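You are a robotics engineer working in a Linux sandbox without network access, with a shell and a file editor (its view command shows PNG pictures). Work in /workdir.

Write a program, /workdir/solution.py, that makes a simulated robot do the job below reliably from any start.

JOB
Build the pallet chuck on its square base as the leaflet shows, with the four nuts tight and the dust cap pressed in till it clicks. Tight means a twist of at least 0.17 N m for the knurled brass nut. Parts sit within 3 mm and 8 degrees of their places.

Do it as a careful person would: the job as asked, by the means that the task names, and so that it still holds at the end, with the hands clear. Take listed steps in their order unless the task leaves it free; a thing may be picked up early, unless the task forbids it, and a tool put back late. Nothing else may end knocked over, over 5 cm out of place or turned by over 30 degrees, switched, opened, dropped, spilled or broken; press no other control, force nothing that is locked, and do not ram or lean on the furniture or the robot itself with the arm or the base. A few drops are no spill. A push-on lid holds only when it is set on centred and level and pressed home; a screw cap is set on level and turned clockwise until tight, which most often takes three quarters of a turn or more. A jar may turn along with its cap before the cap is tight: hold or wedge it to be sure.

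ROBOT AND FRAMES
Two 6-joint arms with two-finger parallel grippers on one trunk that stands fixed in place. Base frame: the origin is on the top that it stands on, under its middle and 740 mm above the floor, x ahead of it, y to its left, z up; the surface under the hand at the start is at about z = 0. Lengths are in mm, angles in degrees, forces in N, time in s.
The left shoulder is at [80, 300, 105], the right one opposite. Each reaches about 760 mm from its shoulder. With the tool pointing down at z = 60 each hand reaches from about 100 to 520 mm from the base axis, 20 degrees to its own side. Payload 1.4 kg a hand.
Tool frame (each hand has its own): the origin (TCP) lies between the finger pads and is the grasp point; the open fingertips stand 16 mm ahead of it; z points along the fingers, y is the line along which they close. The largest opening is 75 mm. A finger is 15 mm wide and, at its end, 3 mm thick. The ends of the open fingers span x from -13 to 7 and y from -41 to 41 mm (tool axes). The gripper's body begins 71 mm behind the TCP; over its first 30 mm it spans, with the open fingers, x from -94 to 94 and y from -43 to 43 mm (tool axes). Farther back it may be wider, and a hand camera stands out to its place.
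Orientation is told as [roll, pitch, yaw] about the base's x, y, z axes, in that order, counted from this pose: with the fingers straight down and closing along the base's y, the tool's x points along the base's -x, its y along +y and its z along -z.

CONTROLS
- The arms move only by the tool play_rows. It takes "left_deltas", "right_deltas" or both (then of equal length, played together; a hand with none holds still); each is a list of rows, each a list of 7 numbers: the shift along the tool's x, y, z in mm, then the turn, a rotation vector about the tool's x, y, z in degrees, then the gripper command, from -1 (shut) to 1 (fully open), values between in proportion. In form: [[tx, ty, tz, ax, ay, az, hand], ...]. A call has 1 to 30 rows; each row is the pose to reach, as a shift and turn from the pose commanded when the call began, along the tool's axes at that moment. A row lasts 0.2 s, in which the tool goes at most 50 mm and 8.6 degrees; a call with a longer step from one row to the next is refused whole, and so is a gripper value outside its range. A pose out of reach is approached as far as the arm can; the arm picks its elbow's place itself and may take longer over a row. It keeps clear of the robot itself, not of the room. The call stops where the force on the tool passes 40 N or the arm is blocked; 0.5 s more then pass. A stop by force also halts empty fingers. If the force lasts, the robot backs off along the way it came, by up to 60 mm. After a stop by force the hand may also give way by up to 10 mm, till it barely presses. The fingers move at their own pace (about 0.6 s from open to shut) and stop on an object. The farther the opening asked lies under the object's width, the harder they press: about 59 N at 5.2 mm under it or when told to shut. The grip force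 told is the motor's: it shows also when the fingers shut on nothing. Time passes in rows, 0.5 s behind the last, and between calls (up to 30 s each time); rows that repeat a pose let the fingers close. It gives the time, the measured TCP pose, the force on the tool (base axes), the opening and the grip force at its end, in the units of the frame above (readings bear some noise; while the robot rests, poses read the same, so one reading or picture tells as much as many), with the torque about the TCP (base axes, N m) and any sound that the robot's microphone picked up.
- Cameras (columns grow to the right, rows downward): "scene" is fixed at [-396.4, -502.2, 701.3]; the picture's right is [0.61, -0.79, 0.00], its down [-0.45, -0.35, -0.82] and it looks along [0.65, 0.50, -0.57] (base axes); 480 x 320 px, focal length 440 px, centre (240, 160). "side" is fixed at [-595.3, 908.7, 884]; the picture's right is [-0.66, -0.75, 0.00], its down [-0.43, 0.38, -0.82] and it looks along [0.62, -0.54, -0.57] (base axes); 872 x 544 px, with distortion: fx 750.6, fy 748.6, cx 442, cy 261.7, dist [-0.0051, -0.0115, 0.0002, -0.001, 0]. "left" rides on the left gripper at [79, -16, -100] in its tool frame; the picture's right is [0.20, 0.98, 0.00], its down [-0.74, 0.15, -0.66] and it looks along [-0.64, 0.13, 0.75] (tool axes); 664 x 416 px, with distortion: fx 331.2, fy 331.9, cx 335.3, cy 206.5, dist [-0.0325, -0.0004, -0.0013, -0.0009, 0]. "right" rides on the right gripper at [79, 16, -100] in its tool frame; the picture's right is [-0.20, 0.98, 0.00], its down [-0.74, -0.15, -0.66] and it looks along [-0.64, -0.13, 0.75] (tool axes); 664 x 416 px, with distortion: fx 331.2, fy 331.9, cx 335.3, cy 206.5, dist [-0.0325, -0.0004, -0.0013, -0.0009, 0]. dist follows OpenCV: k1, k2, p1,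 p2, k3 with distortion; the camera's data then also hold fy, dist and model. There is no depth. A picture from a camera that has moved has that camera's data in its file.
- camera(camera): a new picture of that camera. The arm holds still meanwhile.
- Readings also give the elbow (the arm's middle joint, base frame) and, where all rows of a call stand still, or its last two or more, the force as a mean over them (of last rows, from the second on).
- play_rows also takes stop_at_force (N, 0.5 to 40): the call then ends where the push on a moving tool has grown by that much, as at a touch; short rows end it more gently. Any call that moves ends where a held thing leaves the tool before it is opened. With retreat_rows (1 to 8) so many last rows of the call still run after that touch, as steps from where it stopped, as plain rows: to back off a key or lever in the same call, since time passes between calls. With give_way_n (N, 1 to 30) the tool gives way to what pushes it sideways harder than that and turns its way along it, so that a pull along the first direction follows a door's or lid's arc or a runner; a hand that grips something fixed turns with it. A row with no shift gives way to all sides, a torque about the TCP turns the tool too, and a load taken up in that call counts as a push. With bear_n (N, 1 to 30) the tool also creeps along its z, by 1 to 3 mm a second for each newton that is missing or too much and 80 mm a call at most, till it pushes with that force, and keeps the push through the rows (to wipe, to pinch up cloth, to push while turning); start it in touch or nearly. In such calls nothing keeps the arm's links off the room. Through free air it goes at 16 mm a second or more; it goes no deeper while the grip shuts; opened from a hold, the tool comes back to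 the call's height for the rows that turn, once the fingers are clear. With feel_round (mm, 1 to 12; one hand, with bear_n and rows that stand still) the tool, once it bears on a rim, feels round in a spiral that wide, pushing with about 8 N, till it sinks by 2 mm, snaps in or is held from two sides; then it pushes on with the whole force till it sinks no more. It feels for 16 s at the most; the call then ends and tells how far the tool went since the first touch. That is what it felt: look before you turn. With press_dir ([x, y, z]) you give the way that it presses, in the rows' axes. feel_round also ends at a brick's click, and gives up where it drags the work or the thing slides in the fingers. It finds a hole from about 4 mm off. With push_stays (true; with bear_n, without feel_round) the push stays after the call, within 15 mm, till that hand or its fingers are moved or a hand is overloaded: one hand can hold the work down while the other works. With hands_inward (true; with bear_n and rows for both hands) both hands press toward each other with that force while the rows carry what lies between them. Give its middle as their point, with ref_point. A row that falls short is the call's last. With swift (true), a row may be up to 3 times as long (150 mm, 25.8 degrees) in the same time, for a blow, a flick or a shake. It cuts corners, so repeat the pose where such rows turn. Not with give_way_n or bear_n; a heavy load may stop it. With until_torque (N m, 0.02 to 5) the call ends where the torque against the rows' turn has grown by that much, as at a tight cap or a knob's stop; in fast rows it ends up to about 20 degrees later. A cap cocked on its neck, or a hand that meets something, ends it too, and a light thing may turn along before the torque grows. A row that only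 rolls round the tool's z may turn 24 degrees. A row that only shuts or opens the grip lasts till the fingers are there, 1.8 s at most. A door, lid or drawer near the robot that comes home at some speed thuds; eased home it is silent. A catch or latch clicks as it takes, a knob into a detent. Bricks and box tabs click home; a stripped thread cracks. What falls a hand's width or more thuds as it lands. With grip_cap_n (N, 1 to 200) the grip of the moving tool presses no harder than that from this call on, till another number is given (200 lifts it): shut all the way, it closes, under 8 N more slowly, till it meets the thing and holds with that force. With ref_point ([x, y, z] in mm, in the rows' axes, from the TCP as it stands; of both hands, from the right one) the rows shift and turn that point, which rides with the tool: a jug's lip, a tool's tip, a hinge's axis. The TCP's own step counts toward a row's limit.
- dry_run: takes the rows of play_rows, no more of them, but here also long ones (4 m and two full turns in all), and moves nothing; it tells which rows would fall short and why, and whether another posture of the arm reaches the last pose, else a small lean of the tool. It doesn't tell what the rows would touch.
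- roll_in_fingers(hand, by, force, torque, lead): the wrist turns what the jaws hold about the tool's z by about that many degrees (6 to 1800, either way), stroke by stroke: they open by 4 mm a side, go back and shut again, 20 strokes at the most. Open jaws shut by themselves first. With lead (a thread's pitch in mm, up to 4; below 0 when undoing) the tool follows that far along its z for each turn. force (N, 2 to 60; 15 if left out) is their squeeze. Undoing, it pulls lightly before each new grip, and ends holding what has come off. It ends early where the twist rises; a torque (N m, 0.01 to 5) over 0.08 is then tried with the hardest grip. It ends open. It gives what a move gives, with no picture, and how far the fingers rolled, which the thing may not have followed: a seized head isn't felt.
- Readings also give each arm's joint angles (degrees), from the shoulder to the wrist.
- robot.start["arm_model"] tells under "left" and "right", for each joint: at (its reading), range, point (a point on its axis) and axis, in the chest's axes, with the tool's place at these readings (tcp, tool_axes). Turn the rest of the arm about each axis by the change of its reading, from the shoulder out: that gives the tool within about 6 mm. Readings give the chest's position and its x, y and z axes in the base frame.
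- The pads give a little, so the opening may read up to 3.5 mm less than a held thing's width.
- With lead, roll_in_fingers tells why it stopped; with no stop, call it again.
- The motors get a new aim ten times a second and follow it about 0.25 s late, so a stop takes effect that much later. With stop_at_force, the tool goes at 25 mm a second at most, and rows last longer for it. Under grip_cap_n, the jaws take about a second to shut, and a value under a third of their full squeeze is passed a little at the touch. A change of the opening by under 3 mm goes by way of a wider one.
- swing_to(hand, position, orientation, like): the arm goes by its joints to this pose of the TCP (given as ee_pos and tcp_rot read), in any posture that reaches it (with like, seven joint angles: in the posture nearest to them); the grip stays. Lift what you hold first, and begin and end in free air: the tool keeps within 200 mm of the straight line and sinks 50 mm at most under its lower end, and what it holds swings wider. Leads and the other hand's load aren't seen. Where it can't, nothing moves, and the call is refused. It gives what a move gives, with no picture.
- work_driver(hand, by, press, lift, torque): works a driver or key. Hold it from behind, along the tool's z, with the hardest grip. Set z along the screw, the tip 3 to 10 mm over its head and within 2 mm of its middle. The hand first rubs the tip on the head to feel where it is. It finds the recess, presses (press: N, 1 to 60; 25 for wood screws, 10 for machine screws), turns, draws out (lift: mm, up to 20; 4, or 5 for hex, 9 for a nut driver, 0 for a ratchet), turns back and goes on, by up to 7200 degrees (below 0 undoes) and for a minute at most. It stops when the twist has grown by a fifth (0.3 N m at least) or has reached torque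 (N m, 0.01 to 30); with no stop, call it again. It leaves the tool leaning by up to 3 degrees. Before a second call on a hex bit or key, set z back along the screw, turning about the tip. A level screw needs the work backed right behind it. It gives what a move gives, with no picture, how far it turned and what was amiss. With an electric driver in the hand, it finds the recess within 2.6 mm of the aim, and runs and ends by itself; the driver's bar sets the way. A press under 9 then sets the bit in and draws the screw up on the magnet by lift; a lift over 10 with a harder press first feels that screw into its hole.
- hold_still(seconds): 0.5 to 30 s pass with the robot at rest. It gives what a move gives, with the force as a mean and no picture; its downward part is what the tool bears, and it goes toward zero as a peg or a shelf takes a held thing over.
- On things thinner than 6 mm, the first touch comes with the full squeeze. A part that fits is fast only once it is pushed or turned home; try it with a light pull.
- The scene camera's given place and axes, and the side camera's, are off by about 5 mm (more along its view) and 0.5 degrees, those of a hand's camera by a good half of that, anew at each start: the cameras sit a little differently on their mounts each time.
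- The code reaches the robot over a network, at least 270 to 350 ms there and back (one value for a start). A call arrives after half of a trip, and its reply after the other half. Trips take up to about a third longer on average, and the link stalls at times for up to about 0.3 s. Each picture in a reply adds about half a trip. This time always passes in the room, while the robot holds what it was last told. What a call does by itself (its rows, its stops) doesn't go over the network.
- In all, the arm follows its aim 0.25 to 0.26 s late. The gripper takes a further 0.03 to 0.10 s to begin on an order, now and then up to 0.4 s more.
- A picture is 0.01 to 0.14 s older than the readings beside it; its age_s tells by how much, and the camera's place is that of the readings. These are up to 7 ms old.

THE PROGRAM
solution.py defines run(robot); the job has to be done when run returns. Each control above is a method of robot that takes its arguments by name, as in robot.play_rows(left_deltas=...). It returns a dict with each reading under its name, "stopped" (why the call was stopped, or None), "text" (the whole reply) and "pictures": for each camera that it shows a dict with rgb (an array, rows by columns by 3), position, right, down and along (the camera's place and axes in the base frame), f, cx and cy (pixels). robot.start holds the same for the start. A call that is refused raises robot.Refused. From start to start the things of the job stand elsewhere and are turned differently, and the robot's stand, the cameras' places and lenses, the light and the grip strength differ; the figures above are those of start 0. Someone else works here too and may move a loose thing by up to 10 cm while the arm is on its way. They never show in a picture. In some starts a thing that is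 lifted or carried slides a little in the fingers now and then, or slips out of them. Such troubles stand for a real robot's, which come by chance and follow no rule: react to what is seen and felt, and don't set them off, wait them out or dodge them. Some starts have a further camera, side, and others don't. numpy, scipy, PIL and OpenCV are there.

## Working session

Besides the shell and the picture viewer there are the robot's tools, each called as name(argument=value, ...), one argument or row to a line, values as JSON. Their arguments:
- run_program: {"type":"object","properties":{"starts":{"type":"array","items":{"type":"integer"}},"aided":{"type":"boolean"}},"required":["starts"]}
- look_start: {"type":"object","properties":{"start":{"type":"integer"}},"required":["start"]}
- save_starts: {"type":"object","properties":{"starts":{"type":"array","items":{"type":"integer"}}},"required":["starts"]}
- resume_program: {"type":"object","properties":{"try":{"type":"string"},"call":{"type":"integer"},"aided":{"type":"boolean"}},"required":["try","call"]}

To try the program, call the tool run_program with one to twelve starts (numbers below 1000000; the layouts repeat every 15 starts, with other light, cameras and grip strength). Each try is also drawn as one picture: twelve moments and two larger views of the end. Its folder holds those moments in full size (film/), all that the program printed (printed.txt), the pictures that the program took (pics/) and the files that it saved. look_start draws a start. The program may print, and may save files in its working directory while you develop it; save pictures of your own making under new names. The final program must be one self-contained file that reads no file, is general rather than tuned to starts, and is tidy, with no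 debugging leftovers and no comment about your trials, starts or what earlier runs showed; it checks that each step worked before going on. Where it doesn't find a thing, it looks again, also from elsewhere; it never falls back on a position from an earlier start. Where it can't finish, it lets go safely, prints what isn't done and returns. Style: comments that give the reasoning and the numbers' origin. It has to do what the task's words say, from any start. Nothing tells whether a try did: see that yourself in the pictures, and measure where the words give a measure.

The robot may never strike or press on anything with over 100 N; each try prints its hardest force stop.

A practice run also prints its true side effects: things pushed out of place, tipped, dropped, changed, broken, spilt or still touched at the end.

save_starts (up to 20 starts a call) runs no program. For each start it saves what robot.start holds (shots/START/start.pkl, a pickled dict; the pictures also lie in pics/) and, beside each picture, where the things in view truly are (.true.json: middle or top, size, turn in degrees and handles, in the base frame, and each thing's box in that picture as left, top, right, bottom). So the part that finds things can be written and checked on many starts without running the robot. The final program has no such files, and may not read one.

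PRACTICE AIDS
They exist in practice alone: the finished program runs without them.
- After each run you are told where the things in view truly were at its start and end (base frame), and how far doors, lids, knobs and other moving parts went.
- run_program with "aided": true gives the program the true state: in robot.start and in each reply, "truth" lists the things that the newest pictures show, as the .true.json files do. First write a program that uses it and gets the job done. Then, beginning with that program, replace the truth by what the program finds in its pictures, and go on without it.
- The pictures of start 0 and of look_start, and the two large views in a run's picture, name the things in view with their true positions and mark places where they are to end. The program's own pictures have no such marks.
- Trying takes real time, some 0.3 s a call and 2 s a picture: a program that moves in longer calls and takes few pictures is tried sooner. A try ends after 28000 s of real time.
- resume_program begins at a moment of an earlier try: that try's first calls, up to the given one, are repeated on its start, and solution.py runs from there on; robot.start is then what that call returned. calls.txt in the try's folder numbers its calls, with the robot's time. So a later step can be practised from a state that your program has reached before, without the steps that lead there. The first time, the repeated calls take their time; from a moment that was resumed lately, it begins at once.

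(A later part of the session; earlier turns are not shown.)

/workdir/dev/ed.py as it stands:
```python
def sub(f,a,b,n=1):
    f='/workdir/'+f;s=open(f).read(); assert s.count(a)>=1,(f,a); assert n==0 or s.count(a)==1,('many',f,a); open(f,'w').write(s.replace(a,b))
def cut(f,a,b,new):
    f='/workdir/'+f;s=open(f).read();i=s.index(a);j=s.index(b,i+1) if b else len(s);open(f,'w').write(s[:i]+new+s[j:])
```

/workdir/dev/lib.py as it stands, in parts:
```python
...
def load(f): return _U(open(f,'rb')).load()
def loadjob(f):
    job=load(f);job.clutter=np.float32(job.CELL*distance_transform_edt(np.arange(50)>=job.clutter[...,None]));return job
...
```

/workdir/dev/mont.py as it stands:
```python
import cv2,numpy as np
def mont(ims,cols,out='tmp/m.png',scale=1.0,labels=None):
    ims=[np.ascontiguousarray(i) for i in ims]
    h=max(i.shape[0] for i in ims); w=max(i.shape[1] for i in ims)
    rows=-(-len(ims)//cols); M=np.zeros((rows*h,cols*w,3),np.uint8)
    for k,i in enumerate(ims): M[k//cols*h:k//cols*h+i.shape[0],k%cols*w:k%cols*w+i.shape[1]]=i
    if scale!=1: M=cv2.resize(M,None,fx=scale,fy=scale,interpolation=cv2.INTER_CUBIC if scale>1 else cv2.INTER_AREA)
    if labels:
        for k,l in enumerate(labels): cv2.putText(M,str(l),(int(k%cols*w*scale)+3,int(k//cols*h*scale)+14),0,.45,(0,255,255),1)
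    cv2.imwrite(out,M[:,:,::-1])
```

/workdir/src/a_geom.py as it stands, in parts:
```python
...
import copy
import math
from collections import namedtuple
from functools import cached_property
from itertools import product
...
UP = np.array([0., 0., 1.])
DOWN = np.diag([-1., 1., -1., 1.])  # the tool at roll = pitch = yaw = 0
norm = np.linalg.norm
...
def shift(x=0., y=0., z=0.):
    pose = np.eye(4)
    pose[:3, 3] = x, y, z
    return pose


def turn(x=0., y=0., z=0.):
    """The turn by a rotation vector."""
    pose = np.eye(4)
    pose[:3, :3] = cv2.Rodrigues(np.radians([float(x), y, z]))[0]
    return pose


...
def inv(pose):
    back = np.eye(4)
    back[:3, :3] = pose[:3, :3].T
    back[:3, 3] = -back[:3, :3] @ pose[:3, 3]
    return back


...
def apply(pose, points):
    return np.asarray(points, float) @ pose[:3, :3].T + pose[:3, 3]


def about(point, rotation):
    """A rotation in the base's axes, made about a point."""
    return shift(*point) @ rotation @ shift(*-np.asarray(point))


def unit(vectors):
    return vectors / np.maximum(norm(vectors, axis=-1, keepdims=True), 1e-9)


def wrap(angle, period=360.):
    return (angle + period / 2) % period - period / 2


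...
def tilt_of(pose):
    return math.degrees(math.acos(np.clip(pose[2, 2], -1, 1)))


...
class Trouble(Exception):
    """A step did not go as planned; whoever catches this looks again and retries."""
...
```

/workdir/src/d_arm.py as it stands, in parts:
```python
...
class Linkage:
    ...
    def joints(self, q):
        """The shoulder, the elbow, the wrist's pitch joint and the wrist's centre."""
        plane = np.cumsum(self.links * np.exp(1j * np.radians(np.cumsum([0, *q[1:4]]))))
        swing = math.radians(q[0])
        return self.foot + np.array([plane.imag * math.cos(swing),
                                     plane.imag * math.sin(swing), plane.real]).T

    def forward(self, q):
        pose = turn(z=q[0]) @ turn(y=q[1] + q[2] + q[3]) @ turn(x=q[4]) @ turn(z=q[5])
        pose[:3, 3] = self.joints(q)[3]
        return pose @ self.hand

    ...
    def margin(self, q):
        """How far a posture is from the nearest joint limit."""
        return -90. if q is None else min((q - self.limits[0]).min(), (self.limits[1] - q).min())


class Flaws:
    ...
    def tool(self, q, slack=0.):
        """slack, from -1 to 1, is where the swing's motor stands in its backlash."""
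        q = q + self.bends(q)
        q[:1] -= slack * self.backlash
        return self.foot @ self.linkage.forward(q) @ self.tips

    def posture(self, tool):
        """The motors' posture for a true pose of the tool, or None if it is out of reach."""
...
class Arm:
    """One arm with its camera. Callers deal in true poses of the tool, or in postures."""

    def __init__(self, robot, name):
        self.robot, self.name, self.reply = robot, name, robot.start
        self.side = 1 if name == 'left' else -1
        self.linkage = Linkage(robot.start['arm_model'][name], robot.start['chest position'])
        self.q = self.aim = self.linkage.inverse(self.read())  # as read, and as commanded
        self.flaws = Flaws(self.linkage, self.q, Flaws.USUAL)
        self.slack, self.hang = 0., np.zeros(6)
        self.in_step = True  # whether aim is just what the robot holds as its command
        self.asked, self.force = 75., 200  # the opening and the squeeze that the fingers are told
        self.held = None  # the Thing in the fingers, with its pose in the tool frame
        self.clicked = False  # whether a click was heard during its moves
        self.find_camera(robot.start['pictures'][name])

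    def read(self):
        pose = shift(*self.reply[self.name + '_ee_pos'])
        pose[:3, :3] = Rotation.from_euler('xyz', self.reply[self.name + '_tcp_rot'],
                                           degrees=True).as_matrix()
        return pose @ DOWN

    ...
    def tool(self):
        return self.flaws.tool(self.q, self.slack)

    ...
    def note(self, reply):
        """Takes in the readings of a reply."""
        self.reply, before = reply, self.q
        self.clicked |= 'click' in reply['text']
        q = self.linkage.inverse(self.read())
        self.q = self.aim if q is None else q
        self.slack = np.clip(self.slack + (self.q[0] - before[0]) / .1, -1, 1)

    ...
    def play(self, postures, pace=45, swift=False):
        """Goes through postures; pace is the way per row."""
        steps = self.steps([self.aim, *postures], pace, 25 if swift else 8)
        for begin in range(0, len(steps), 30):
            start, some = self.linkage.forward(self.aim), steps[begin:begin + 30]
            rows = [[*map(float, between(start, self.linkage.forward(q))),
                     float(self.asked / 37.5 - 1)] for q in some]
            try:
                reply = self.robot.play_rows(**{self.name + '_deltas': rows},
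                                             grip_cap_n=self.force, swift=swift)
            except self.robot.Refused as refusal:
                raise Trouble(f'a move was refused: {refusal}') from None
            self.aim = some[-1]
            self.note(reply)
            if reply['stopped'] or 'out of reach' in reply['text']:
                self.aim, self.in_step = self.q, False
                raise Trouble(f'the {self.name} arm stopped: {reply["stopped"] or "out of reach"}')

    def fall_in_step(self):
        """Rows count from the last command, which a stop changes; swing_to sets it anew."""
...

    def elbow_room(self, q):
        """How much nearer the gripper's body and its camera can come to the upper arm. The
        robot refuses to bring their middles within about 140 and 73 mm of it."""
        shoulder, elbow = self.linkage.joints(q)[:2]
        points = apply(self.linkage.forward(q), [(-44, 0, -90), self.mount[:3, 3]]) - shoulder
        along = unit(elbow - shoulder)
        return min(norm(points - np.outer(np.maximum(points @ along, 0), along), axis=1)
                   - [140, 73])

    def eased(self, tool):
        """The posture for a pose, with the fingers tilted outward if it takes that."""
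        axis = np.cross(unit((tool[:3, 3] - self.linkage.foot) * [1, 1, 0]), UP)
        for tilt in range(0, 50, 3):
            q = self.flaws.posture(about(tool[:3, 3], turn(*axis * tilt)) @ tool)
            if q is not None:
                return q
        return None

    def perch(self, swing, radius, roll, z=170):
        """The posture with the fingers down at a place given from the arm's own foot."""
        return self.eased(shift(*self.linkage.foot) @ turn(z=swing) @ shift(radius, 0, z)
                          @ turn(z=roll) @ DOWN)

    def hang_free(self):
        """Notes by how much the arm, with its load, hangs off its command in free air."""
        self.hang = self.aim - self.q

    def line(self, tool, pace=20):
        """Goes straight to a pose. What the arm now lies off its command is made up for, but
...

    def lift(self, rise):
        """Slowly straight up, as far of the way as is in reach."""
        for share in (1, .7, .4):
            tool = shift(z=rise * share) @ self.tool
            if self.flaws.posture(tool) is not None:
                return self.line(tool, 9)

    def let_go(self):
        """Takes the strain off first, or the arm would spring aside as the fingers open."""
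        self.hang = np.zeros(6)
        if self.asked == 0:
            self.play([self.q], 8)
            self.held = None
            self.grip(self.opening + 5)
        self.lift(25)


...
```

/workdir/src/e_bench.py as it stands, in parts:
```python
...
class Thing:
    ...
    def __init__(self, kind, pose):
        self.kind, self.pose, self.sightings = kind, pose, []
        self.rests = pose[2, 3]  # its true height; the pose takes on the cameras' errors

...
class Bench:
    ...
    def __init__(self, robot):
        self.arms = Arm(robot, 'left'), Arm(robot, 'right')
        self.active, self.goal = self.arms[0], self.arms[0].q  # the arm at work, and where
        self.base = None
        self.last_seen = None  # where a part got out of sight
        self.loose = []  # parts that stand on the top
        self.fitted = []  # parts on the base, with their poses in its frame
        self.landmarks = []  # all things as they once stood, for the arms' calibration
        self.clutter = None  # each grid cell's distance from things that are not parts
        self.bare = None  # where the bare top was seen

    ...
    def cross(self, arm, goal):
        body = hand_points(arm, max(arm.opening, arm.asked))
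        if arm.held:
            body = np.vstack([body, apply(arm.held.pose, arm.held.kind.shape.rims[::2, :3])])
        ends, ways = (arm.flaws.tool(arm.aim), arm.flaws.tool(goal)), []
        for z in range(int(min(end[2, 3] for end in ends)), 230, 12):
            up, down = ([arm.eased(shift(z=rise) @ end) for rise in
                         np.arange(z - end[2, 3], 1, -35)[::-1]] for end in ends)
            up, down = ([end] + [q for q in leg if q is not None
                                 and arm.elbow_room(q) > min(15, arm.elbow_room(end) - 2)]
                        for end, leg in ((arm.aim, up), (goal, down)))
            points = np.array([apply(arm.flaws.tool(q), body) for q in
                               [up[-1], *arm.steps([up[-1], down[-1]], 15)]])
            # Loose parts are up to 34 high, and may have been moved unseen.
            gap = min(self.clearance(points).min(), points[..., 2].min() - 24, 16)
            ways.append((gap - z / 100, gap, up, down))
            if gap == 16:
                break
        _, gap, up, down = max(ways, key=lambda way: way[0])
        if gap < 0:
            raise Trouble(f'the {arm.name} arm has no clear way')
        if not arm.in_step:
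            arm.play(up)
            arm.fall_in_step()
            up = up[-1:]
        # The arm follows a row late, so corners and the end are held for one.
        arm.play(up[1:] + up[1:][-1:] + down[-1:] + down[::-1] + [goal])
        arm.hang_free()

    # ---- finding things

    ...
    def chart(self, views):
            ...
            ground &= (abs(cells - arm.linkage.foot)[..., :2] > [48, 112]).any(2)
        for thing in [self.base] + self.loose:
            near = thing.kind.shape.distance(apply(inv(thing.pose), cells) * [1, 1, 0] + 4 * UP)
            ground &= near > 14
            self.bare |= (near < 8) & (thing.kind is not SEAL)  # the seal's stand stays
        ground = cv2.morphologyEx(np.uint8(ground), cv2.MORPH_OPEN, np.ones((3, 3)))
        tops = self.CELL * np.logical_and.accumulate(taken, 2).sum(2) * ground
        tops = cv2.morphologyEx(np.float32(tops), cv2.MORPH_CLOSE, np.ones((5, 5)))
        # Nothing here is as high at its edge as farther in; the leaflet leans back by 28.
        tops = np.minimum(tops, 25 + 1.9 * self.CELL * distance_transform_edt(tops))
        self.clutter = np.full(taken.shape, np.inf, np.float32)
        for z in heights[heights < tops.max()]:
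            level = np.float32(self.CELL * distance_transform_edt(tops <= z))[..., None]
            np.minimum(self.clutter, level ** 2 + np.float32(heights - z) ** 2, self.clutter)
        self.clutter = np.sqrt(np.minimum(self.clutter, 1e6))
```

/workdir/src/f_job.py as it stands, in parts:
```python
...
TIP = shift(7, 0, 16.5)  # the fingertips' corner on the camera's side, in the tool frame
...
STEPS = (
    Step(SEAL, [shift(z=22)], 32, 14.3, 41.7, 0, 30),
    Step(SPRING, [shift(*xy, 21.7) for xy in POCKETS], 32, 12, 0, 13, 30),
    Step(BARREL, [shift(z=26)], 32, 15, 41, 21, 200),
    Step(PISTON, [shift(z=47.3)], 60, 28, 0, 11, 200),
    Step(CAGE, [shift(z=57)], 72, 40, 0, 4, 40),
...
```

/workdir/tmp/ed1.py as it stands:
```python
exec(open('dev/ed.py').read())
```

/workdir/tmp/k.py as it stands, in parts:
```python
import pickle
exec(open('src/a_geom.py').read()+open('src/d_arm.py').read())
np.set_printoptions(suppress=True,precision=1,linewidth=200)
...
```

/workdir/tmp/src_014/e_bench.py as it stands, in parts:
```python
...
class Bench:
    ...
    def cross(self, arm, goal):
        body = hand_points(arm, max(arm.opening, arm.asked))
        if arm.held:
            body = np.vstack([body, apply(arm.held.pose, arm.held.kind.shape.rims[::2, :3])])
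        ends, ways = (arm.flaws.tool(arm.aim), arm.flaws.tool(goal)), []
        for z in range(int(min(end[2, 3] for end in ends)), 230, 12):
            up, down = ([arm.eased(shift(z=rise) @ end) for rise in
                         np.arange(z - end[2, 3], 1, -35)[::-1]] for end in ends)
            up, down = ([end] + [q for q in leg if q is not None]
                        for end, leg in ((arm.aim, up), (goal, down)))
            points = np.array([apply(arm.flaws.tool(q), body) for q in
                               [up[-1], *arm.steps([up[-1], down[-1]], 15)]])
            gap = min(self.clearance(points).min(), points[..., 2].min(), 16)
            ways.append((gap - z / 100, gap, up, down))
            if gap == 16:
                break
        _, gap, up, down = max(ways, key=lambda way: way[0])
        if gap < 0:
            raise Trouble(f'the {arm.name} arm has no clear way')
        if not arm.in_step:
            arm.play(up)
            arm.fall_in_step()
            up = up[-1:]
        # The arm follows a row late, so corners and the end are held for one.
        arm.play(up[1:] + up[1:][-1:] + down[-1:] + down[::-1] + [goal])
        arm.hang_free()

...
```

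```bash
cd /workdir && export OMP_NUM_THREADS=1 OPENBLAS_NUM_THREADS=1 && cp -r src src_017
python - <<'EOF'
exec(open('dev/ed.py').read())
cut('src/d_arm.py','    def elbow_room','    def eased','''    def elbow_room(self, q):
        """How much nearer the hand may come to its own arm, to about 5 mm. The distances
        that the robot keeps are read off its dry runs: from the gripper's body, its camera
        and its fingers to the upper arm's axis and to a slab inside the arm's foot."""
        shoulder, elbow = self.linkage.joints(q)[:2]
        points = apply(self.linkage.forward(q), [(-40, 0, -84), (82, -18 * self.side, -145),
                                                 (-2, 37, 3), (-2, -37, 3)])
        along, upper = unit(elbow - shoulder), points - shoulder
        upper -= np.outer(np.maximum(upper @ along, 0), along)
        foot = np.maximum(abs(points - self.linkage.foot) - [10, 80, 53], 0)
        return np.min(norm([upper, foot], axis=2) - [[118, 68, 56, 56], [102, 32, 39, 39]])

''')
EOF
cat > tmp/q6.py <<'EOF'
exec(open('dev/lib.py').read())
jobs=[loadjob(sorted(glob.glob(f'runs/017_start{s}/state_*.pkl'))[0]) for s in range(35,45)]
a=jobs[6].arms[1]
for q in ([-92.3,-14.2,47,-28.6,2.3,-26.4],[-10.5,8.5,43.8,-16.5,-0.2,-4.9],[-28.9,-6.1,38.4,-4.1,7.2,-12.8],[-8.1,-2.5,40.2,-9.2,-0.9,-1.9]): print(a.elbow_room(np.array(q)))
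D=[d for f in sorted(glob.glob('runs/018_start*/dry.pkl')) for d in pickle.load(open(f,'rb'))];A={a.name:a for a in jobs[0].arms}
print('noclear',np.sort([A[d[0]].elbow_room(d[1]) for d in D if 'no clear' in d[2]])[-12:]);print('another',np.sort([A[d[0]].elbow_room(d[1]) for d in D if 'another' in d[2]])[:12])
for xy in ((77,9),(46,108),(22,-149),(62,72)):
  out=[]
  for job in jobs:
    for arm in job.arms:
        best=[]
        for tilt in (0,-12,-24,-33,-40,-46):
            low=2+12.4*math.sin(math.radians(-tilt));hold=shift(tilt/12-7.5,0,low)@turn(y=-tilt)@DOWN@inv(TIP)
            for yaw in range(0,360,15):
                T=shift(60+xy[0],(300+xy[1])*arm.side)@turn(z=yaw)@hold
                qs=[arm.flaws.posture(shift(z=z)@T) for z in (0,16)]
                if qs[0] is not None and qs[1] is not None: best.append((min(min(arm.elbow_room(q),3*arm.linkage.margin(q)) for q in qs),tilt,wrap(yaw)*arm.side))
        b=max(best);out.append(f'{b[0]:.0f}/{b[1]}/{b[2]:.0f}')
  print(xy,' '.join(out))
EOF
python tmp/q6.py
```

```text
2.5504668015252463
2.445029116711197
-2.8205644761600865
4.4879430646672205
noclear [25.09 25.82 26.32 26.51 26.64 32.46 34.79 35.8  39.95 40.29 45.55 50.49]
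another [-10.3   -9.03  -8.08  -6.07  -3.9   -3.2   -1.35  -0.86   0.34   0.68   2.93   3.  ]
(77, 9) 7/-46/30 11/-40/30 7/-46/30 12/-46/15 -1/-46/30 2/-46/30 5/-46/30 4/-46/30 5/-46/30 16/-46/30 3/-46/30 6/-46/30 15/-46/30 2/-46/30 16/-46/30 8/-46/30 9/-46/30 6/-46/30 20/-46/30 13/-46/30
(46, 108) 16/-46/45 21/-46/45 18/-46/45 18/-46/45 20/-40/60 16/-40/45 18/-40/60 18/-46/45 19/-46/45 19/-46/30 18/-40/60 19/-46/45 19/-40/30 21/-33/75 19/-46/30 21/-46/45 19/-46/45 19/-46/45 18/-46/15 18/-40/30
(22, -149) 35/-24/-60 35/-33/-90 37/-24/-60 33/-33/-75 43/-33/-75 39/-33/-75 43/-33/-75 40/-33/-75 38/-33/-75 31/-33/-75 41/-33/-75 40/-33/-75 28/-33/-75 47/-33/-75 32/-24/-60 41/-33/-75 37/-33/-75 35/-33/-75 29/-24/-60 31/-24/-60
(62, 72) 9/-46/15 6/-46/15 7/-46/15 8/-46/15 4/-46/30 3/-46/15 3/-46/15 4/-46/15 2/-46/15 10/-46/15 3/-46/15 4/-46/15 12/-46/15 6/-46/30 10/-46/15 5/-46/15 5/-46/15 7/-46/15 12/-46/15 13/-46/15
```

```bash
cd /workdir && export OMP_NUM_THREADS=1 OPENBLAS_NUM_THREADS=1 && cat > tmp/q7.py <<'EOF'
exec(open('dev/lib.py').read())
def terms(self,q):
    shoulder, elbow = self.linkage.joints(q)[:2]
    points = apply(self.linkage.forward(q), [(-40, 0, -84), (82, -18 * self.side, -145),(-2, 37, 3), (-2, -37, 3)])
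    along, upper = unit(elbow - shoulder), points - shoulder
    upper -= np.outer(np.maximum(upper @ along, 0), along)
    foot = np.maximum(abs(points - self.linkage.foot) - [10, 80, 53], 0)
    return (norm([upper, foot], axis=2) - [[118, 68, 56, 56], [102, 32, 39, 39]]).ravel()
for s in range(35,45):
    job=loadjob(sorted(glob.glob(f'runs/017_start{s}/state_*.pkl'))[0]);A={a.name:a for a in job.arms}
    fs=sorted(glob.glob(f'runs/017_start{s}/tr/*_pick.pkl'))
    for f in fs:
        _,items,m=load(f);a=A[m['arm']];sh,P=items[0];st=[t for t in STEPS if t.kind.shape is sh][0]
        ab=sh.height-st.low+4
        z=(m['tool']@TIP)[2,3]-P[2,3]
        if z>sh.height+14: continue
        T=shift(z=-ab)@m['tool'];q=a.flaws.posture(T)
        if q is not None and terms(a,q).min()<14: print(s,f[-18:-9],st.kind.name,(P[:2,3]-a.linkage.foot[:2]).round(),round(180-tilt_of(T)),terms(a,q).round(),m['opening'])
EOF
python tmp/q7.py
```

```text
36 0530_0146 nut [ 78. -10.] 33 [ 28.   0.  58.  50.  47. 132.  39.  21.] 35.6
42 0381_0085 spring [63. 73.] 24 [ 24.  16.  39.  69.   1. 135. -18.  53.] 26.0
42 0560_0136 nut [  37. -164.] 0 [ 48.  53. 141.  84.  15. 110.  79.  10.] 35.9
44 1056_0278 key block [ 74. -48.] 33 [ 35.   2.  35.  66.  55. 148.  31.  33.] 34.1
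44 1159_0301 dust cap [ 22. 148.] 8 [ 27.  40. 107.  68.   7.  91.  42.  15.] 36.5
```

```bash
cd /workdir && export OMP_NUM_THREADS=1 OPENBLAS_NUM_THREADS=1 && python - <<'EOF'
exec(open('dev/ed.py').read())
sub('src/d_arm.py','def elbow_room(self, q):','def elbow_room(self, q, opening):')
sub('src/d_arm.py','(-2, 37, 3), (-2, -37, 3)','(-2, opening / 2, 3), (-2, -opening / 2, 3)')
s=open('tmp/q6.py').read().split('\n');s=s[:2]+s[6:]
open('tmp/q6.py','w').write('\n'.join(s).replace('elbow_room(q)','elbow_room(q,36)').replace(',-46',''))
EOF
python tmp/q6.py
```

```text
(77, 9) 7/-40/60 16/-40/45 7/-40/60 16/-40/45 -3/-40/60 1/-40/60 3/-40/45 2/-40/60 6/-40/45 17/-40/45 1/-40/45 5/-40/45 19/-40/60 1/-40/45 17/-40/45 7/-40/45 10/-40/45 7/-40/60 21/-40/45 15/-40/60
(46, 108) 8/-40/45 14/-33/45 7/-40/45 10/-40/30 14/-33/60 8/-33/45 11/-33/60 11/-33/45 11/-33/45 15/-40/30 10/-33/60 11/-33/45 16/-40/30 17/-33/75 13/-40/30 13/-40/45 10/-33/45 12/-33/45 14/-40/30 13/-40/30
(22, -149) 33/-33/-60 34/-33/-90 34/-24/-60 33/-33/-75 43/-24/-60 39/-33/-75 41/-33/-75 39/-33/-75 38/-24/-75 27/-33/-75 41/-33/-75 40/-33/-75 27/-33/-75 48/-33/-75 29/-24/-75 39/-33/-75 37/-33/-75 34/-33/-75 26/-33/-60 31/-24/-60
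(62, 72) 5/-40/30 7/-40/30 4/-40/30 7/-40/30 0/-40/30 1/-40/30 2/-40/30 2/-40/30 2/-40/30 9/-40/30 1/-40/30 3/-40/30 12/-40/45 1/-40/30 9/-40/30 4/-40/30 4/-40/30 5/-40/30 12/-40/45 12/-40/-30
```

```bash
cd /workdir && for s in 35 37 38 40 42 43 44; do python - <<EOF
import re
o=[]
for l in open('runs/017_start$s/log.txt'):
    w=l.split()
    if len(w)>1 and w[1]=='STROKE': o.append('|'+w[2][0]+w[4].split('.')[0])
    if len(w)>1 and w[1]=='twist':
        m=re.findall(r'\[([^\]]*)\]',l)[0].split();o.append((' ' if w[2].startswith('2.5') else ',')+str(int(float(m[2]))))
print($s,''.join(o))
EOF
done; grep -h -B3 "left the\|leaves\|slipped" runs/017_start*/log.txt | cut -c1-170 | grep -v "^--" | head -40
```

```text
35 |l0 3,6,8,2|l0 6,9,5,8 22,23,39|l8 2,4,8,8 22,28,27,29 24,38|l0 3,7,7,6 11,15,14,17 9,26,26,28 25,45|l0 2,7,4,3 24,29,41|l0 31,46|l8 12,25,32,41|l0 31,25,24,30 25,26,26,25 40
37 |r8 -1,6,6,0|r0 8,5,3,2 0,6,5,14 34|r8 -5,0,4,0 13,16,18,14 12,28,31|r0 9,6,3,5 11,4,4,5 17,19,24,42|r8 3,3,-4,8 28,19,19,24 14,24,26,36|r0 21,30,35|r8 16,21,21,31|r0 9,14,21,14 25,40
38 |l0 5,4,5,6|l16 5,-1,0,4 4,13,17,20 25,45|l8 2,9,2,2 4,6,5,11 22,36|l0 7,2,6,8 10,16,10,15|l0 27,30,38|l0 7,4,9,6 25,31,38|l16 16,34|l8 40|l0 22,33
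40 |l0 6,6,7,8|l8 7,5,8,5 4,9,17,9 20,33,30,50|l0 7,6,5,5 11,9,10,18 29,29,35|l0 4,3,-6,2 20,16,23,20 30,40|l0 4,8,9,-1 37|l8 42|l0 35|l0 23,38
42 |l0 6,10,1,-4|l0 8,2,0,8 8,7,3,9 30,27,24,25 40|l0 1,11,4,6 6,2,4,8 17,21,32,27 19,25,27,42|l0 4,1,9,10 16,17,21,24 19,24,32,28 25,34|l0 1,4,8,10 35|l0 35|l0 27,39|l0 29,26,33
43 |l0 4,7,3,3|r8 4,5,3,4 6,11,9,12 9,10,3,0 10,6,5,1 28,27,38|l8 7,2,9,2 4,9,-1,-1 19,13,35|r0 3,5,2,3 5,6,3,8 10,16,14,16 22,18,41|l0 6,5,4,4 5,5,5,6 18,19,25,25 21,34|r8 24,61|l8 4,2,3,5 19,32|r0 15,19,16,33
44 |l8 6,7,5,4|r8 4,5,10,-1 4,8,1,5 4,6,6,4 6,6,10,7 28,21,28,40|l24 3,5,7,5 9,9,6,9 3,5,10,-2 9,7,5,11 16,21,13,15 22,-7,7,18 16,32,40|r0 3,5,7,12 5,7,5,3 8,11,2,14 21,17,27,36|l8 6,7,4,3 8,7,11,8 8,1,7,2 16,24,24,24 26,39|r8 50|l16 4,12,17,19 26,36|r0 10,14,3,20 26,36
56 pick 0.81 0.87 [0.9 1. 0.1 0. 0.1 0. ]
58 pick 0.78 0.85 [-0.2 0.2 0.1 -0. 0.1 0. ]
61 grip [ 0.4 -0.8 0.3 0.1 -0.2 -0.1] lag[0.2 0.4 1.4] F[0. 0. 1.] w14.3
62   !! play_rows ["left joints allow a turn about the tool's z of: [150.0, -110.0]", 'stopped in row 7 (left hand): the held thing left the tool; the commanded pose is n
62 TROUBLE the left arm stopped: stopped in row 7 (left hand): the held thing left the tool; the commanded pose is now the measured one [ 57.1 -10.5 39.9 -28.3 2.8 15. ]
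749 twist 5 [-17. -22. 16.] 0.26 lag[ 2. 2.4 -2.2] F[ 2. -2. 2.] w20.0
750 twist 7.50 [20. 20. 10.] 0.94 lag[ 1.6 2.1 -2.5] F[-0. -1. 0.] w20.0
751 twist 10 [ 3. 3. 15.] 0.94 lag[ 1.6 2.2 -2.5] F[-4. 2. -0.] w20.0
752   !! play_rows ["left joints allow a turn about the tool's z of: [120.0, -120.0]", 'stopped in row 8 (left hand): the held thing left the tool; the commanded pose is 
752 TROUBLE the left arm stopped: stopped in row 8 (left hand): the held thing left the tool; the commanded pose is now the measured one [-49.1 34.8 -23.4 -18.4 0.9 2.9]
345 pick 0.79 0.79 [-0.1 0.2 -0.3 -0. -0.1 0. ]
347 grip [ 0.3 0.1 0.8 -0.1 0.2 0. ] lag[0.3 0.8 2.2] F[1. 0. 1.] w57.2
349 held 0.80 0.69 0.79 [ 0.2 -0.3 -0. 0.2 -0.3 0. ]
350   !! play_rows ["right joints allow a turn about the tool's z of: [130.0, -110.0]", 'stopped in row 7 (right hand): the held thing left the tool; the commanded pose i
350 TROUBLE the right arm stopped: stopped in row 7 (right hand): the held thing left the tool; the commanded pose is now the measured one [ 7.7 21. -11.3 -7. 1.2 6.7]
447 grip [ 0.5 -0.1 1.2 0.1 0. -0.1] lag[-1.5 0.2 0.6] F[ 0. -0. -0.] w27.0
448   !! play_rows ["left joints allow a turn about the tool's z of: [110.0, -130.0]", 'stops so far: 1, the hardest at 40 N']
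449 held 0.50 0.75 0.50 [-0.5 0. -0.3 0.4 -1.1 -0.1]
450   !! play_rows ["left joints allow a turn about the tool's z of: [120.0, -120.0]", 'stops so far: 1, the hardest at 40 N', 'stopped in row 10 (left hand): the held th
450 TROUBLE the left arm stopped: stopped in row 10 (left hand): the held thing left the tool; the commanded pose is now the measured one [-13.1 12.3 1.2 -10.1 0.2 -1. ]
931 grip [ 0.3 0.1 0.5 0. -0. -0.3] lag[-0.2 1.3 -0.6] F[ 0. -0. -0.] w11.2
932   !! play_rows ["right joints allow a turn about the tool's z of: [110.0, -150.0]", 'stops so far: 1, the hardest at 40 N']
933 held 0.79 0.40 0.76 [-0.4 -0.1 -0. 0. 2.5 -0. ]
934   !! play_rows ["right joints allow a turn about the tool's z of: [90.0, -160.0]", 'stops so far: 1, the hardest at 40 N', 'stopped in row 10 (right hand): the held t
934 TROUBLE the right arm stopped: stopped in row 10 (right hand): the held thing left the tool; the commanded pose is now the measured one [ 4.8 -5. 11.6 -16. -3. -28.8]
271 pick 0.58 0.93 [-0.1 0.2 0.1 0.1 -0.2 -0. ]
273 grip [-0.1 -0.2 1. 0.2 0.2 -0. ] lag[ 0.4 -0.6 1.2] F[0. 2. 1.] w26.7
275 held 0.55 0.76 0.54 [ 0.6 0. -0.2 0.3 -1.4 -0.1]
276   !! play_rows ["left joints allow a turn about the tool's z of: [110.0, -130.0]", 'stopped in row 9 (left hand): the held thing left the tool; the commanded pose is 
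276 TROUBLE the left arm stopped: stopped in row 9 (left hand): the held thing left the tool; the commanded pose is now the measured one [ 21.5 6.3 6.2 -13.8 1.8 -8.1]
```

```bash
cd /workdir && grep -ho "heard[^'\"]*" runs/017_start*/texts.txt | sed 's/[0-9][0-9.]*/N/g' | sort | uniq -c; for s in 35 38 44; do grep -n -A40 "PLAN dust" runs/017_start$s/log.txt | cut -c1-150 | grep -v "base\|held\|pick" | head -24; done
```

```text
      2 heard: pop
      8 heard: snap
593:951 PLAN dust cap 6.17 6.17 True left [ 192.3 -229.6] 24.00 22
596-962 grip [-0.1 -0.2 1. -0. -0.1 -0. ] lag[ 1.8 1.7 -3. ] F[-0. -1. 1.] w20.7
602-971 above 87.92 [-0.1 -0.2] lag[ 0.9 2.7 -1.8] F[ 2. 1. -1.] w20.7
603-972 down 86.47 [ 1.6 -0.3] lag[2.3 1.8 0.8] F[-0. -0. 0.] w20.7
604-973 down 83.46 [ 0.2 -0.5] lag[2.3 1.3 1.7] F[-1. 0. 2.] w20.7
605-974 down 80.27 [-0.8 -1.2] lag[1.1 1.3 2.2] F[-1. -0. 2.] w20.7
607-978 done 0.78 1.00 [ 0.1 0.2 2.8 -0.5 -0.6 -0. ]
608-978 CHECKPOINT real 3387 sim 1754 cpu 109 MB 194
610-983 press 6 [-0.1 -0.1 -0.5 0.3 -0.7 -0.1] lag[0.2 0.1 6.4] F[ 2. -2. 7.] w20.5
611-984 press 9 [-0.1 -0. -0.4 0.3 -0.7 -0.1] lag[0.4 0.3 9.3] F[ 1. -2. 7.] w20.5
612-985 press 12 [ 0.1 0.2 -0.3 0.3 -1.2 -0.2] lag[ 0.3 0.5 12.2] F[ 3. -3. 8.] w20.5
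613-986   !! play_rows ["left joints allow a turn about the tool's z of: [120.0, -120.0]", 'heard: snap']
614-986 press 15 [-0.3 -0.3 0.8 0.4 -1.1 -0.1] lag[ 0.1 -0.6 14.1] F[ 2. -2. 8.] w20.5
615-987 press 18 [-0.1 -0.2 0.9 0.4 -1.7 -0.2] lag[ 0.2 -0.2 16.9] F[ 4. -3. 12.] w20.5
616-988 press 21 [-0.1 -0.3 1.1 0.4 -1.9 -0.2] lag[ 0. -0.5 19.7] F[ 1. -1. 13.] w20.5
617-989 press 24 [ 0.1 -0.1 1.5 0.4 -2.1 -0.2] lag[ 0.2 0.2 22.2] F[ 1. -2. 15.] w20.5
618-990 press 27 [ 0.3 -0.1 1.6 0.5 -2.4 -0.2] lag[ 0.2 0.3 25.1] F[ 2. -3. 15.] w20.5
619-991 press 30 [ 0.3 -0.1 1.7 0.5 -2.7 -0.3] lag[ 0.1 0.1 28. ] F[ 2. -2. 17.] w20.5
620-992 press 33 [ 0.4 -0.1 1.8 0.5 -3. -0.3] lag[-0. 0.1 30.8] F[ 2. -2. 19.] w20.5
621-993 press 36 [ 0.4 -0.2 1.8 0.5 -3.1 -0.3] lag[-0.1 0. 33.8] F[ 2. -2. 21.] w20.5
622-994 press 39 [ 0.4 -0.3 1.7 0.5 -3.3 -0.3] lag[-0.3 -0.3 36.9] F[ 2. -2. 22.] w20.5
623-995 press 42 [ 0.4 -0.1 1.9 0.5 -3.6 -0.3] lag[ 0. 0.2 39.7] F[ 2. -2. 24.] w20.5
624-996 press 45 [ 1. -0.1 2.4 0.6 -3.8 -0.3] lag[-0.3 0.5 42.1] F[ 0. -1. 25.] w20.5
625-997 press 48 [ 1.2 0. 2.7 0.6 -3.8 -0.3] lag[-0.4 0.8 44.8] F[-0. -1. 26.] w20.5
616:965 PLAN dust cap 1.73 1.73 True left [98.5 63. ] 8.00 22
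619-973 grip [ 0.5 -0. 1. -0.3 0.1 -0.1] lag[-0. -0.8 -0.5] F[-0. -1. 1.] w20.8
625-983 above 87.01 [0.2 0.4] lag[ 0.9 -0.5 -0.6] F[ 1. 0. -0.] w20.8
626-984 down 83.81 [-0.2 0.5] lag[ 0.8 -0.2 0.1] F[ 2. -2. 1.] w20.8
627-985 down 81.15 [-0.3 -0.1] lag[ 0.5 -0. 1.5] F[-0. -0. -0.] w20.8
628-986 down 80.95 [-0.3 -0.3] lag[-0. -0.2 3.5] F[ 0. -2. 2.] w20.8
630-990 done 0.79 0.94 [ 0.1 0.1 3. -0.5 -0.6 0. ]
631-990 CHECKPOINT real 3166 sim 1772 cpu 115 MB 195
633-996 press 6 [ 0.7 0.2 0.1 0.2 -0.4 -0.1] lag[-0.4 0.5 5.8] F[ 3. -3. 5.] w20.6
634-997 press 9 [ 0.8 -0.6 0.4 0.2 -0.6 0. ] lag[-1. -0.3 8.6] F[ 4. -3. 6.] w20.6
635-998 press 12 [ 0.9 0. 0.7 0.1 -0.8 -0.1] lag[-0.5 0.4 11.3] F[ 1. -1. 6.] w20.6
636-999 press 15 [ 1. -0.2 1.1 0.2 -1.2 -0.1] lag[-0.7 0.2 14. ] F[ 0. -0. 7.] w20.6
637-1000 press 18 [ 1.3 -0.4 1.5 0.3 -1.2 0. ] lag[-1.1 0.2 16.6] F[-0. 0. 8.] w20.6
638-1001 press 21 [ 1.4 -0.4 1.9 0.2 -1.6 -0.1] lag[-1.1 0.2 19.2] F[ 1. -0. 10.] w20.6
639-1002   !! play_rows ["left joints allow a turn about the tool's z of: [130.0, -110.0]", 'heard: snap']
640-1002 press 24 [ 1.7 -0.4 2.4 0.3 -2. -0.1] lag[-1.2 0.3 21.8] F[ 0. -0. 8.] w20.6
641-1003 press 27 [ 1.7 -0.1 2.6 0.3 -2.2 -0.1] lag[-1. 0.6 24.6] F[ 1. -1. 12.] w20.6
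642-1004 press 30 [ 1.6 0.1 3.1 0.4 -2.4 -0.1] lag[-0.6 0.8 27.2] F[-3. 2. 11.] w20.6
643-1005 press 33 [ 1.7 -0.4 3. 0.4 -2.6 -0.1] lag[-1.1 0.2 30.3] F[ 0. 1. 14.] w20.6
644-1006 press 36 [ 1.8 -0.2 3.2 0.4 -3. -0.1] lag[-0.9 0.5 33.2] F[ 0. -0. 14.] w20.6
645-1007 press 39 [ 1.8 -0.8 3.5 0.4 -3.2 -0.1] lag[-1.3 -0.1 35.9] F[-2. 2. 14.] w20.6
646-1008 press 42 [ 1.9 -0.4 3.7 0.5 -3.5 -0.1] lag[-1. 0.4 38.8] F[ 0. -1. 19.] w20.6
647-1009 press 45 [ 2. 0. 3.8 0.5 -3.7 -0.2] lag[-0.7 0.9 41.8] F[ 2. -1. 20.] w20.6
648-1010 press 48 [ 2.1 -0.4 4.2 0.5 -3.9 -0.2] lag[-1.1 0.4 44.5] F[-2. 2. 20.] w20.6
728:1155 PLAN dust cap 2.99 2.99 True right [ 82.4 -151.5] 8.00 22
731-1162 grip [ 0.1 -0.1 1.9 0.1 0.2 0.2] lag[0.8 0.5 0.2] F[ 1. 0. -0.] w20.6
737-1176 above 88.64 [-0.1 -0.5] lag[ 1. -0.2 0.7] F[-1. -1. -1.] w20.6
738-1177 down 84.37 [0.2 0.1] lag[0.9 0.2 0.5] F[1. 1. 1.] w20.6
739-1178 down 81.53 [-0. -0.] lag[0.9 0.2 1.6] F[-0. -0. 0.] w20.6
740-1179 down 80.17 [-0.3 0. ] lag[0.5 0.1 2.7] F[1. 1. 2.] w20.6
742-1183 done 0.70 0.94 [ 0.1 -0.4 3.1 -0. -0.2 -0. ]
743-1183 CHECKPOINT real 4373 sim 2112 cpu 123 MB 195
745-1188 press 6 [ 0.3 0.4 0.2 0.1 -0.5 0.1] lag[-0.5 0.2 5.6] F[3. 2. 5.] w20.6
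746-1189 press 9 [ 0.4 0.5 0.2 0.1 -0.7 0.1] lag[-0.6 0.2 8.4] F[3. 2. 8.] w20.6
747-1190 press 12 [ 0.3 0.4 0.5 0. -1. 0.1] lag[-0.4 0.2 11.1] F[3. 2. 8.] w20.6
748-1191 press 15 [ 0.2 0.3 0.5 -0.1 -1.6 0.1] lag[-0.1 -0.2 13.8] F[-2. -1. 6.] w20.6
749-1192 press 18 [ 0.3 0.4 0.6 -0.1 -1.8 0.1] lag[-0.2 -0.1 16.7] F[-2. -0. 8.] w20.6
750-1193 press 21 [ 0.2 0.4 0.9 -0.2 -2.2 0.1] lag[-0.1 -0.1 19.2] F[ 2. 1. 12.] w20.6
751-1194   !! play_rows ["right joints allow a turn about the tool's z of: [120.0, -120.0]", 'heard: snap']
752-1194 press 24 [ 0.6 0.7 1.5 -0.2 -2.2 0.1] lag[-0.7 0.2 21.6] F[ 2. 2. 12.] w20.6
753-1195 press 27 [ 0.7 0.4 1.6 -0.2 -2.7 0.1] lag[-0.5 -0.2 24.3] F[ 1. 1. 12.] w20.6
754-1196 press 30 [ 0.7 0.6 1.7 -0.2 -2.7 0.1] lag[-0.6 -0. 27.2] F[ 1. -1. 14.] w20.6
755-1197 press 33 [ 0.8 0.6 1.6 -0.3 -3.1 0.1] lag[-0.8 -0.1 30.1] F[ 1. 1. 16.] w20.6
756-1198 press 36 [ 0.8 0.6 1.7 -0.3 -3.1 0.1] lag[-0.8 -0. 33. ] F[ 0. 0. 18.] w20.6
757-1199 press 39 [ 0.8 0.5 1.7 -0.3 -3.3 0.1] lag[-0.6 -0.3 36. ] F[ 1. 1. 18.] w20.6
758-1200 press 42 [ 0.9 0.6 1.8 -0.3 -3.7 0.1] lag[-0.8 -0.2 38.7] F[-1. 0. 18.] w20.6
759-1201 press 45 [ 0.9 0.6 1.8 -0.3 -3.9 0.1] lag[-0.8 -0.2 41.6] F[ 1. 1. 18.] w20.6
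760-1202 press 48 [ 1. 1.1 2. -0.3 -3.9 0.1] lag[-1.1 0.2 44.5] F[-0. 0. 21.] w20.6
```

```bash
cd /workdir && grep -h -B2 -A2 "heard: pop" runs/017_start*/log.txt | cut -c1-170; grep -B2 "heard" runs/017_start*/texts.txt | grep -B2 -A0 pop | cut -c1-120; grep "heard" runs/017_start*/texts.txt | awk '{print $1,$NF}'
```

```text
1168 TROUBLE the dust cap does not click [-33.6 -0.7 15.5 -31.4 10. 29.3]
1173 base 0.61 0.73 [ 0.8 -1. -0.1 0. 0. 0. ]
1177   !! play_rows ["right joints allow a turn about the tool's z of: [120.0, -120.0]", 'heard: pop']
1178 press 6 [-0.1 0.5 -1. 0. -0.7 -0.1] lag[-0.5 -0.1 7. ] F[1. 1. 3.] w20.3
1179 press 9 [ 0.3 0.4 -0.4 0.1 -0.8 0.1] lag[-0.2 -0.5 9.3] F[-5. -8. 0.] w20.3
--
1032 TROUBLE the dust cap does not click [ 46.8 27.3 -20.9 -18.8 -3.1 -40. ]
1036 base 0.72 0.72 [-0.3 -1.5 -0.3 0. -0.1 -0.2]
1039   !! play_rows ["left joints allow a turn about the tool's z of: [0.0, -230.0]", 'heard: pop']
1040 press 6 [-0.2 -0.8 1.9 -0.5 0.4 0.3] lag[-0.8 0.4 4.1] F[ 0. -0. 2.] w20.4
1041 press 9 [-0.4 -0.8 2.1 -0.7 0.4 0.3] lag[-1. 0.4 6.9] F[ 2. -2. 4.] w20.4
runs/017_start35/texts.txt-1175 play_rows {'grip_cap_n': 200, 'swift': False} ["right joints allow a turn about the tool
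runs/017_start35/texts.txt-1176 play_rows {'grip_cap_n': 200, 'swift': False} ["right joints allow a turn about the tool
runs/017_start35/texts.txt:1177 play_rows {'grip_cap_n': 200, 'swift': False} ["right joints allow a turn about the tool
--
runs/017_start43/texts.txt-1037 play_rows {'grip_cap_n': 200, 'swift': False} ["left joints allow a turn about the tool'
runs/017_start43/texts.txt-1038 play_rows {'grip_cap_n': 200, 'swift': False} ["left joints allow a turn about the tool'
runs/017_start43/texts.txt:1039 play_rows {'grip_cap_n': 200, 'swift': False} ["left joints allow a turn about the tool'
runs/017_start35/texts.txt:986 snap']
runs/017_start35/texts.txt:1177 pop']
runs/017_start35/texts.txt:1181 snap']
runs/017_start37/texts.txt:903 snap']
runs/017_start38/texts.txt:1002 snap']
runs/017_start40/texts.txt:859 snap']
runs/017_start43/texts.txt:901 snap']
runs/017_start43/texts.txt:1039 pop']
runs/017_start43/texts.txt:1043 snap']
runs/017_start44/texts.txt:1194 snap']
```

```bash
cd /workdir && export OMP_NUM_THREADS=1 OPENBLAS_NUM_THREADS=1 && cat > tmp/ed2.py <<'EOF'
exec(open('dev/ed.py').read())
f='src/d_arm.py'
sub(f,'''    def __init__(self, robot, name):
        self.robot, self.name, self.reply = robot, name, robot.start
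''','''    def __init__(self, robot, name, sounds):
        self.robot, self.name, self.reply, self.sounds = robot, name, robot.start, sounds
''')
sub(f,'''        self.clicked = False  # whether a click was heard during its moves
''','''        self.caution = 0.  # by how much elbow_room has proved too generous
''')
sub(f,'''        self.clicked |= 'click' in reply['text']
''','''        self.sounds += re.findall(r'\\b(click|snap|pop)', reply['text'])
''')
sub('src/a_geom.py','import math\n','import math\nimport re\n')
sub(f,'''                self.aim, self.in_step = self.q, False
''','''                self.aim, self.in_step = self.q, False
                if 'meet the robot' in reply['text']:
                    self.caution = min(self.caution + 3, 9)
''')
sub(f,'''        foot = np.maximum(abs(points - self.linkage.foot) - [10, 80, 53], 0)
        return np.min(norm([upper, foot], axis=2) - [[118, 68, 56, 56], [102, 32, 39, 39]])
''','''        feet = np.maximum(abs(abs(points) - abs(self.linkage.foot)) - [10, 80, 53], 0)
        gaps = norm([upper, feet], axis=2) - [[118, 68, 56, 56], [102, 32, 39, 39]]
        return gaps.min() - self.caution
''')
sub(f,"How much nearer the hand may come to its own arm, to about 5 mm. The distances\n        that the robot keeps","How much nearer the hand may come to the robot, to about 5 mm. The distances\n        that the robot keeps")
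sub(f,"a slab inside the arm's foot.","a slab inside each arm's foot.")
cut(f,'    def eased','    def perch','''    def eased(self, tool):
        """The posture for a pose in free air. If it takes that, the fingers are tilted
        outward to reach it, and the hand is moved outward to keep off the arm."""
        out = unit((tool[:3, 3] - self.linkage.foot) * [1, 1, 0])
        for way in range(0, 150, 5):
            tilted = (self.flaws.posture(shift(*out * way) @ about(
                tool[:3, 3], turn(*np.cross(out, UP) * tilt)) @ tool) for tilt in range(0, 50, 3))
            q = next((q for q in tilted if q is not None), None)
            if q is None or self.elbow_room(q, max(self.opening, self.asked)) > 10:
                return q
        return None

''')
cut(f,'    def lift','    def let_go','''    def lift(self, rise):
        """Slowly up; but in one go after a stop, as rows that end too near the robot are void."""
        q = self.eased(shift(z=rise) @ self.tool)
        if q is not None and self.in_step:
            self.line(self.flaws.tool(q), 9)
        elif q is not None:
            self.play([q])

''')

f='src/e_bench.py'
sub(f,'''        self.arms = Arm(robot, 'left'), Arm(robot, 'right')
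''','''        self.sounds = []  # of catches that took or let go
        self.arms = Arm(robot, 'left', self.sounds), Arm(robot, 'right', self.sounds)
''')
sub(f,'''            up, down = ([end] + [q for q in leg if q is not None
                                 and arm.elbow_room(q) > min(15, arm.elbow_room(end) - 2)]
''','''            up, down = ([end] + [q for q in leg if q is not None]
''')
sub(f,'''        _, gap, up, down = max(ways, key=lambda way: way[0])''','''        _, gap, up, down = max(ways, key=first)''')
sub(f,'''        arm.hang_free()

    # ---- finding''','''        if norm((arm.tool - ends[1])[:3, 3]) > 25:  # sag and friction make 10 at the most
            raise Trouble(f'something holds the {arm.name} arm back')
        arm.hang_free()

    # ---- finding''')
cut(f,'        # Nothing here is as high at its edge','        self.clutter = np.full','''        # Things are lowest on the robot's side: the leaflet faces it and leans back by 28.
        rows = np.arange(len(tops))[:, None]
        depth = self.CELL * (rows - np.maximum.accumulate(rows * (tops == 0)))
        wall = (tops > 0).sum(1) > .9 * seen.sum(1)
        tops[~wall] = np.minimum(tops, 25 + 1.9 * depth)[~wall]
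''')
EOF
python tmp/ed2.py; sed -i 's/^S=.*/S=[int(x) for x in sys.argv[1:]] or [0,2,5,6,7,8,9,10,11,12,13,14]/; s/70+h\*12/70+h*4/' dev/replay.py; time python dev/replay.py
```

```text
0 53 20 17 [6, 4] err 0.7 [] few []
2 54 20 16 [5, 4] err 1.2 [] few []
5 52 20 16 [8, 3] err 2.0 [] few []
6 53 20 16 [7, 4] err 0.6 [] few []
8 52 20 18 [6, 5] err 0.7 [] few []
7 64 18 16 [0, 5] err 1.5 [('spring', array([397.,  69.]), 7), ('spring', array([457.,  83.]), 7), ('spring', array([516., -22.]), 114), ('barrel', array([416., -39.]), 9), ('piston', array([ 161., -198.]), 999)] few []
9 58 20 16 [2, 6] err 0.9 [] few []
10 53 20 17 [6, 3] err 0.7 [] few []
11 60 20 16 [2, 5] err 1.1 [] few []
12 58 20 17 [6, 4] err 0.8 [] few []
13 60 20 17 [5, 4] err 1.0 [] few []
14 60 20 17 [5, 5] err 1.9 [] few []
real	5m40.524s
user	10m59.560s
sys	0m9.384s
```

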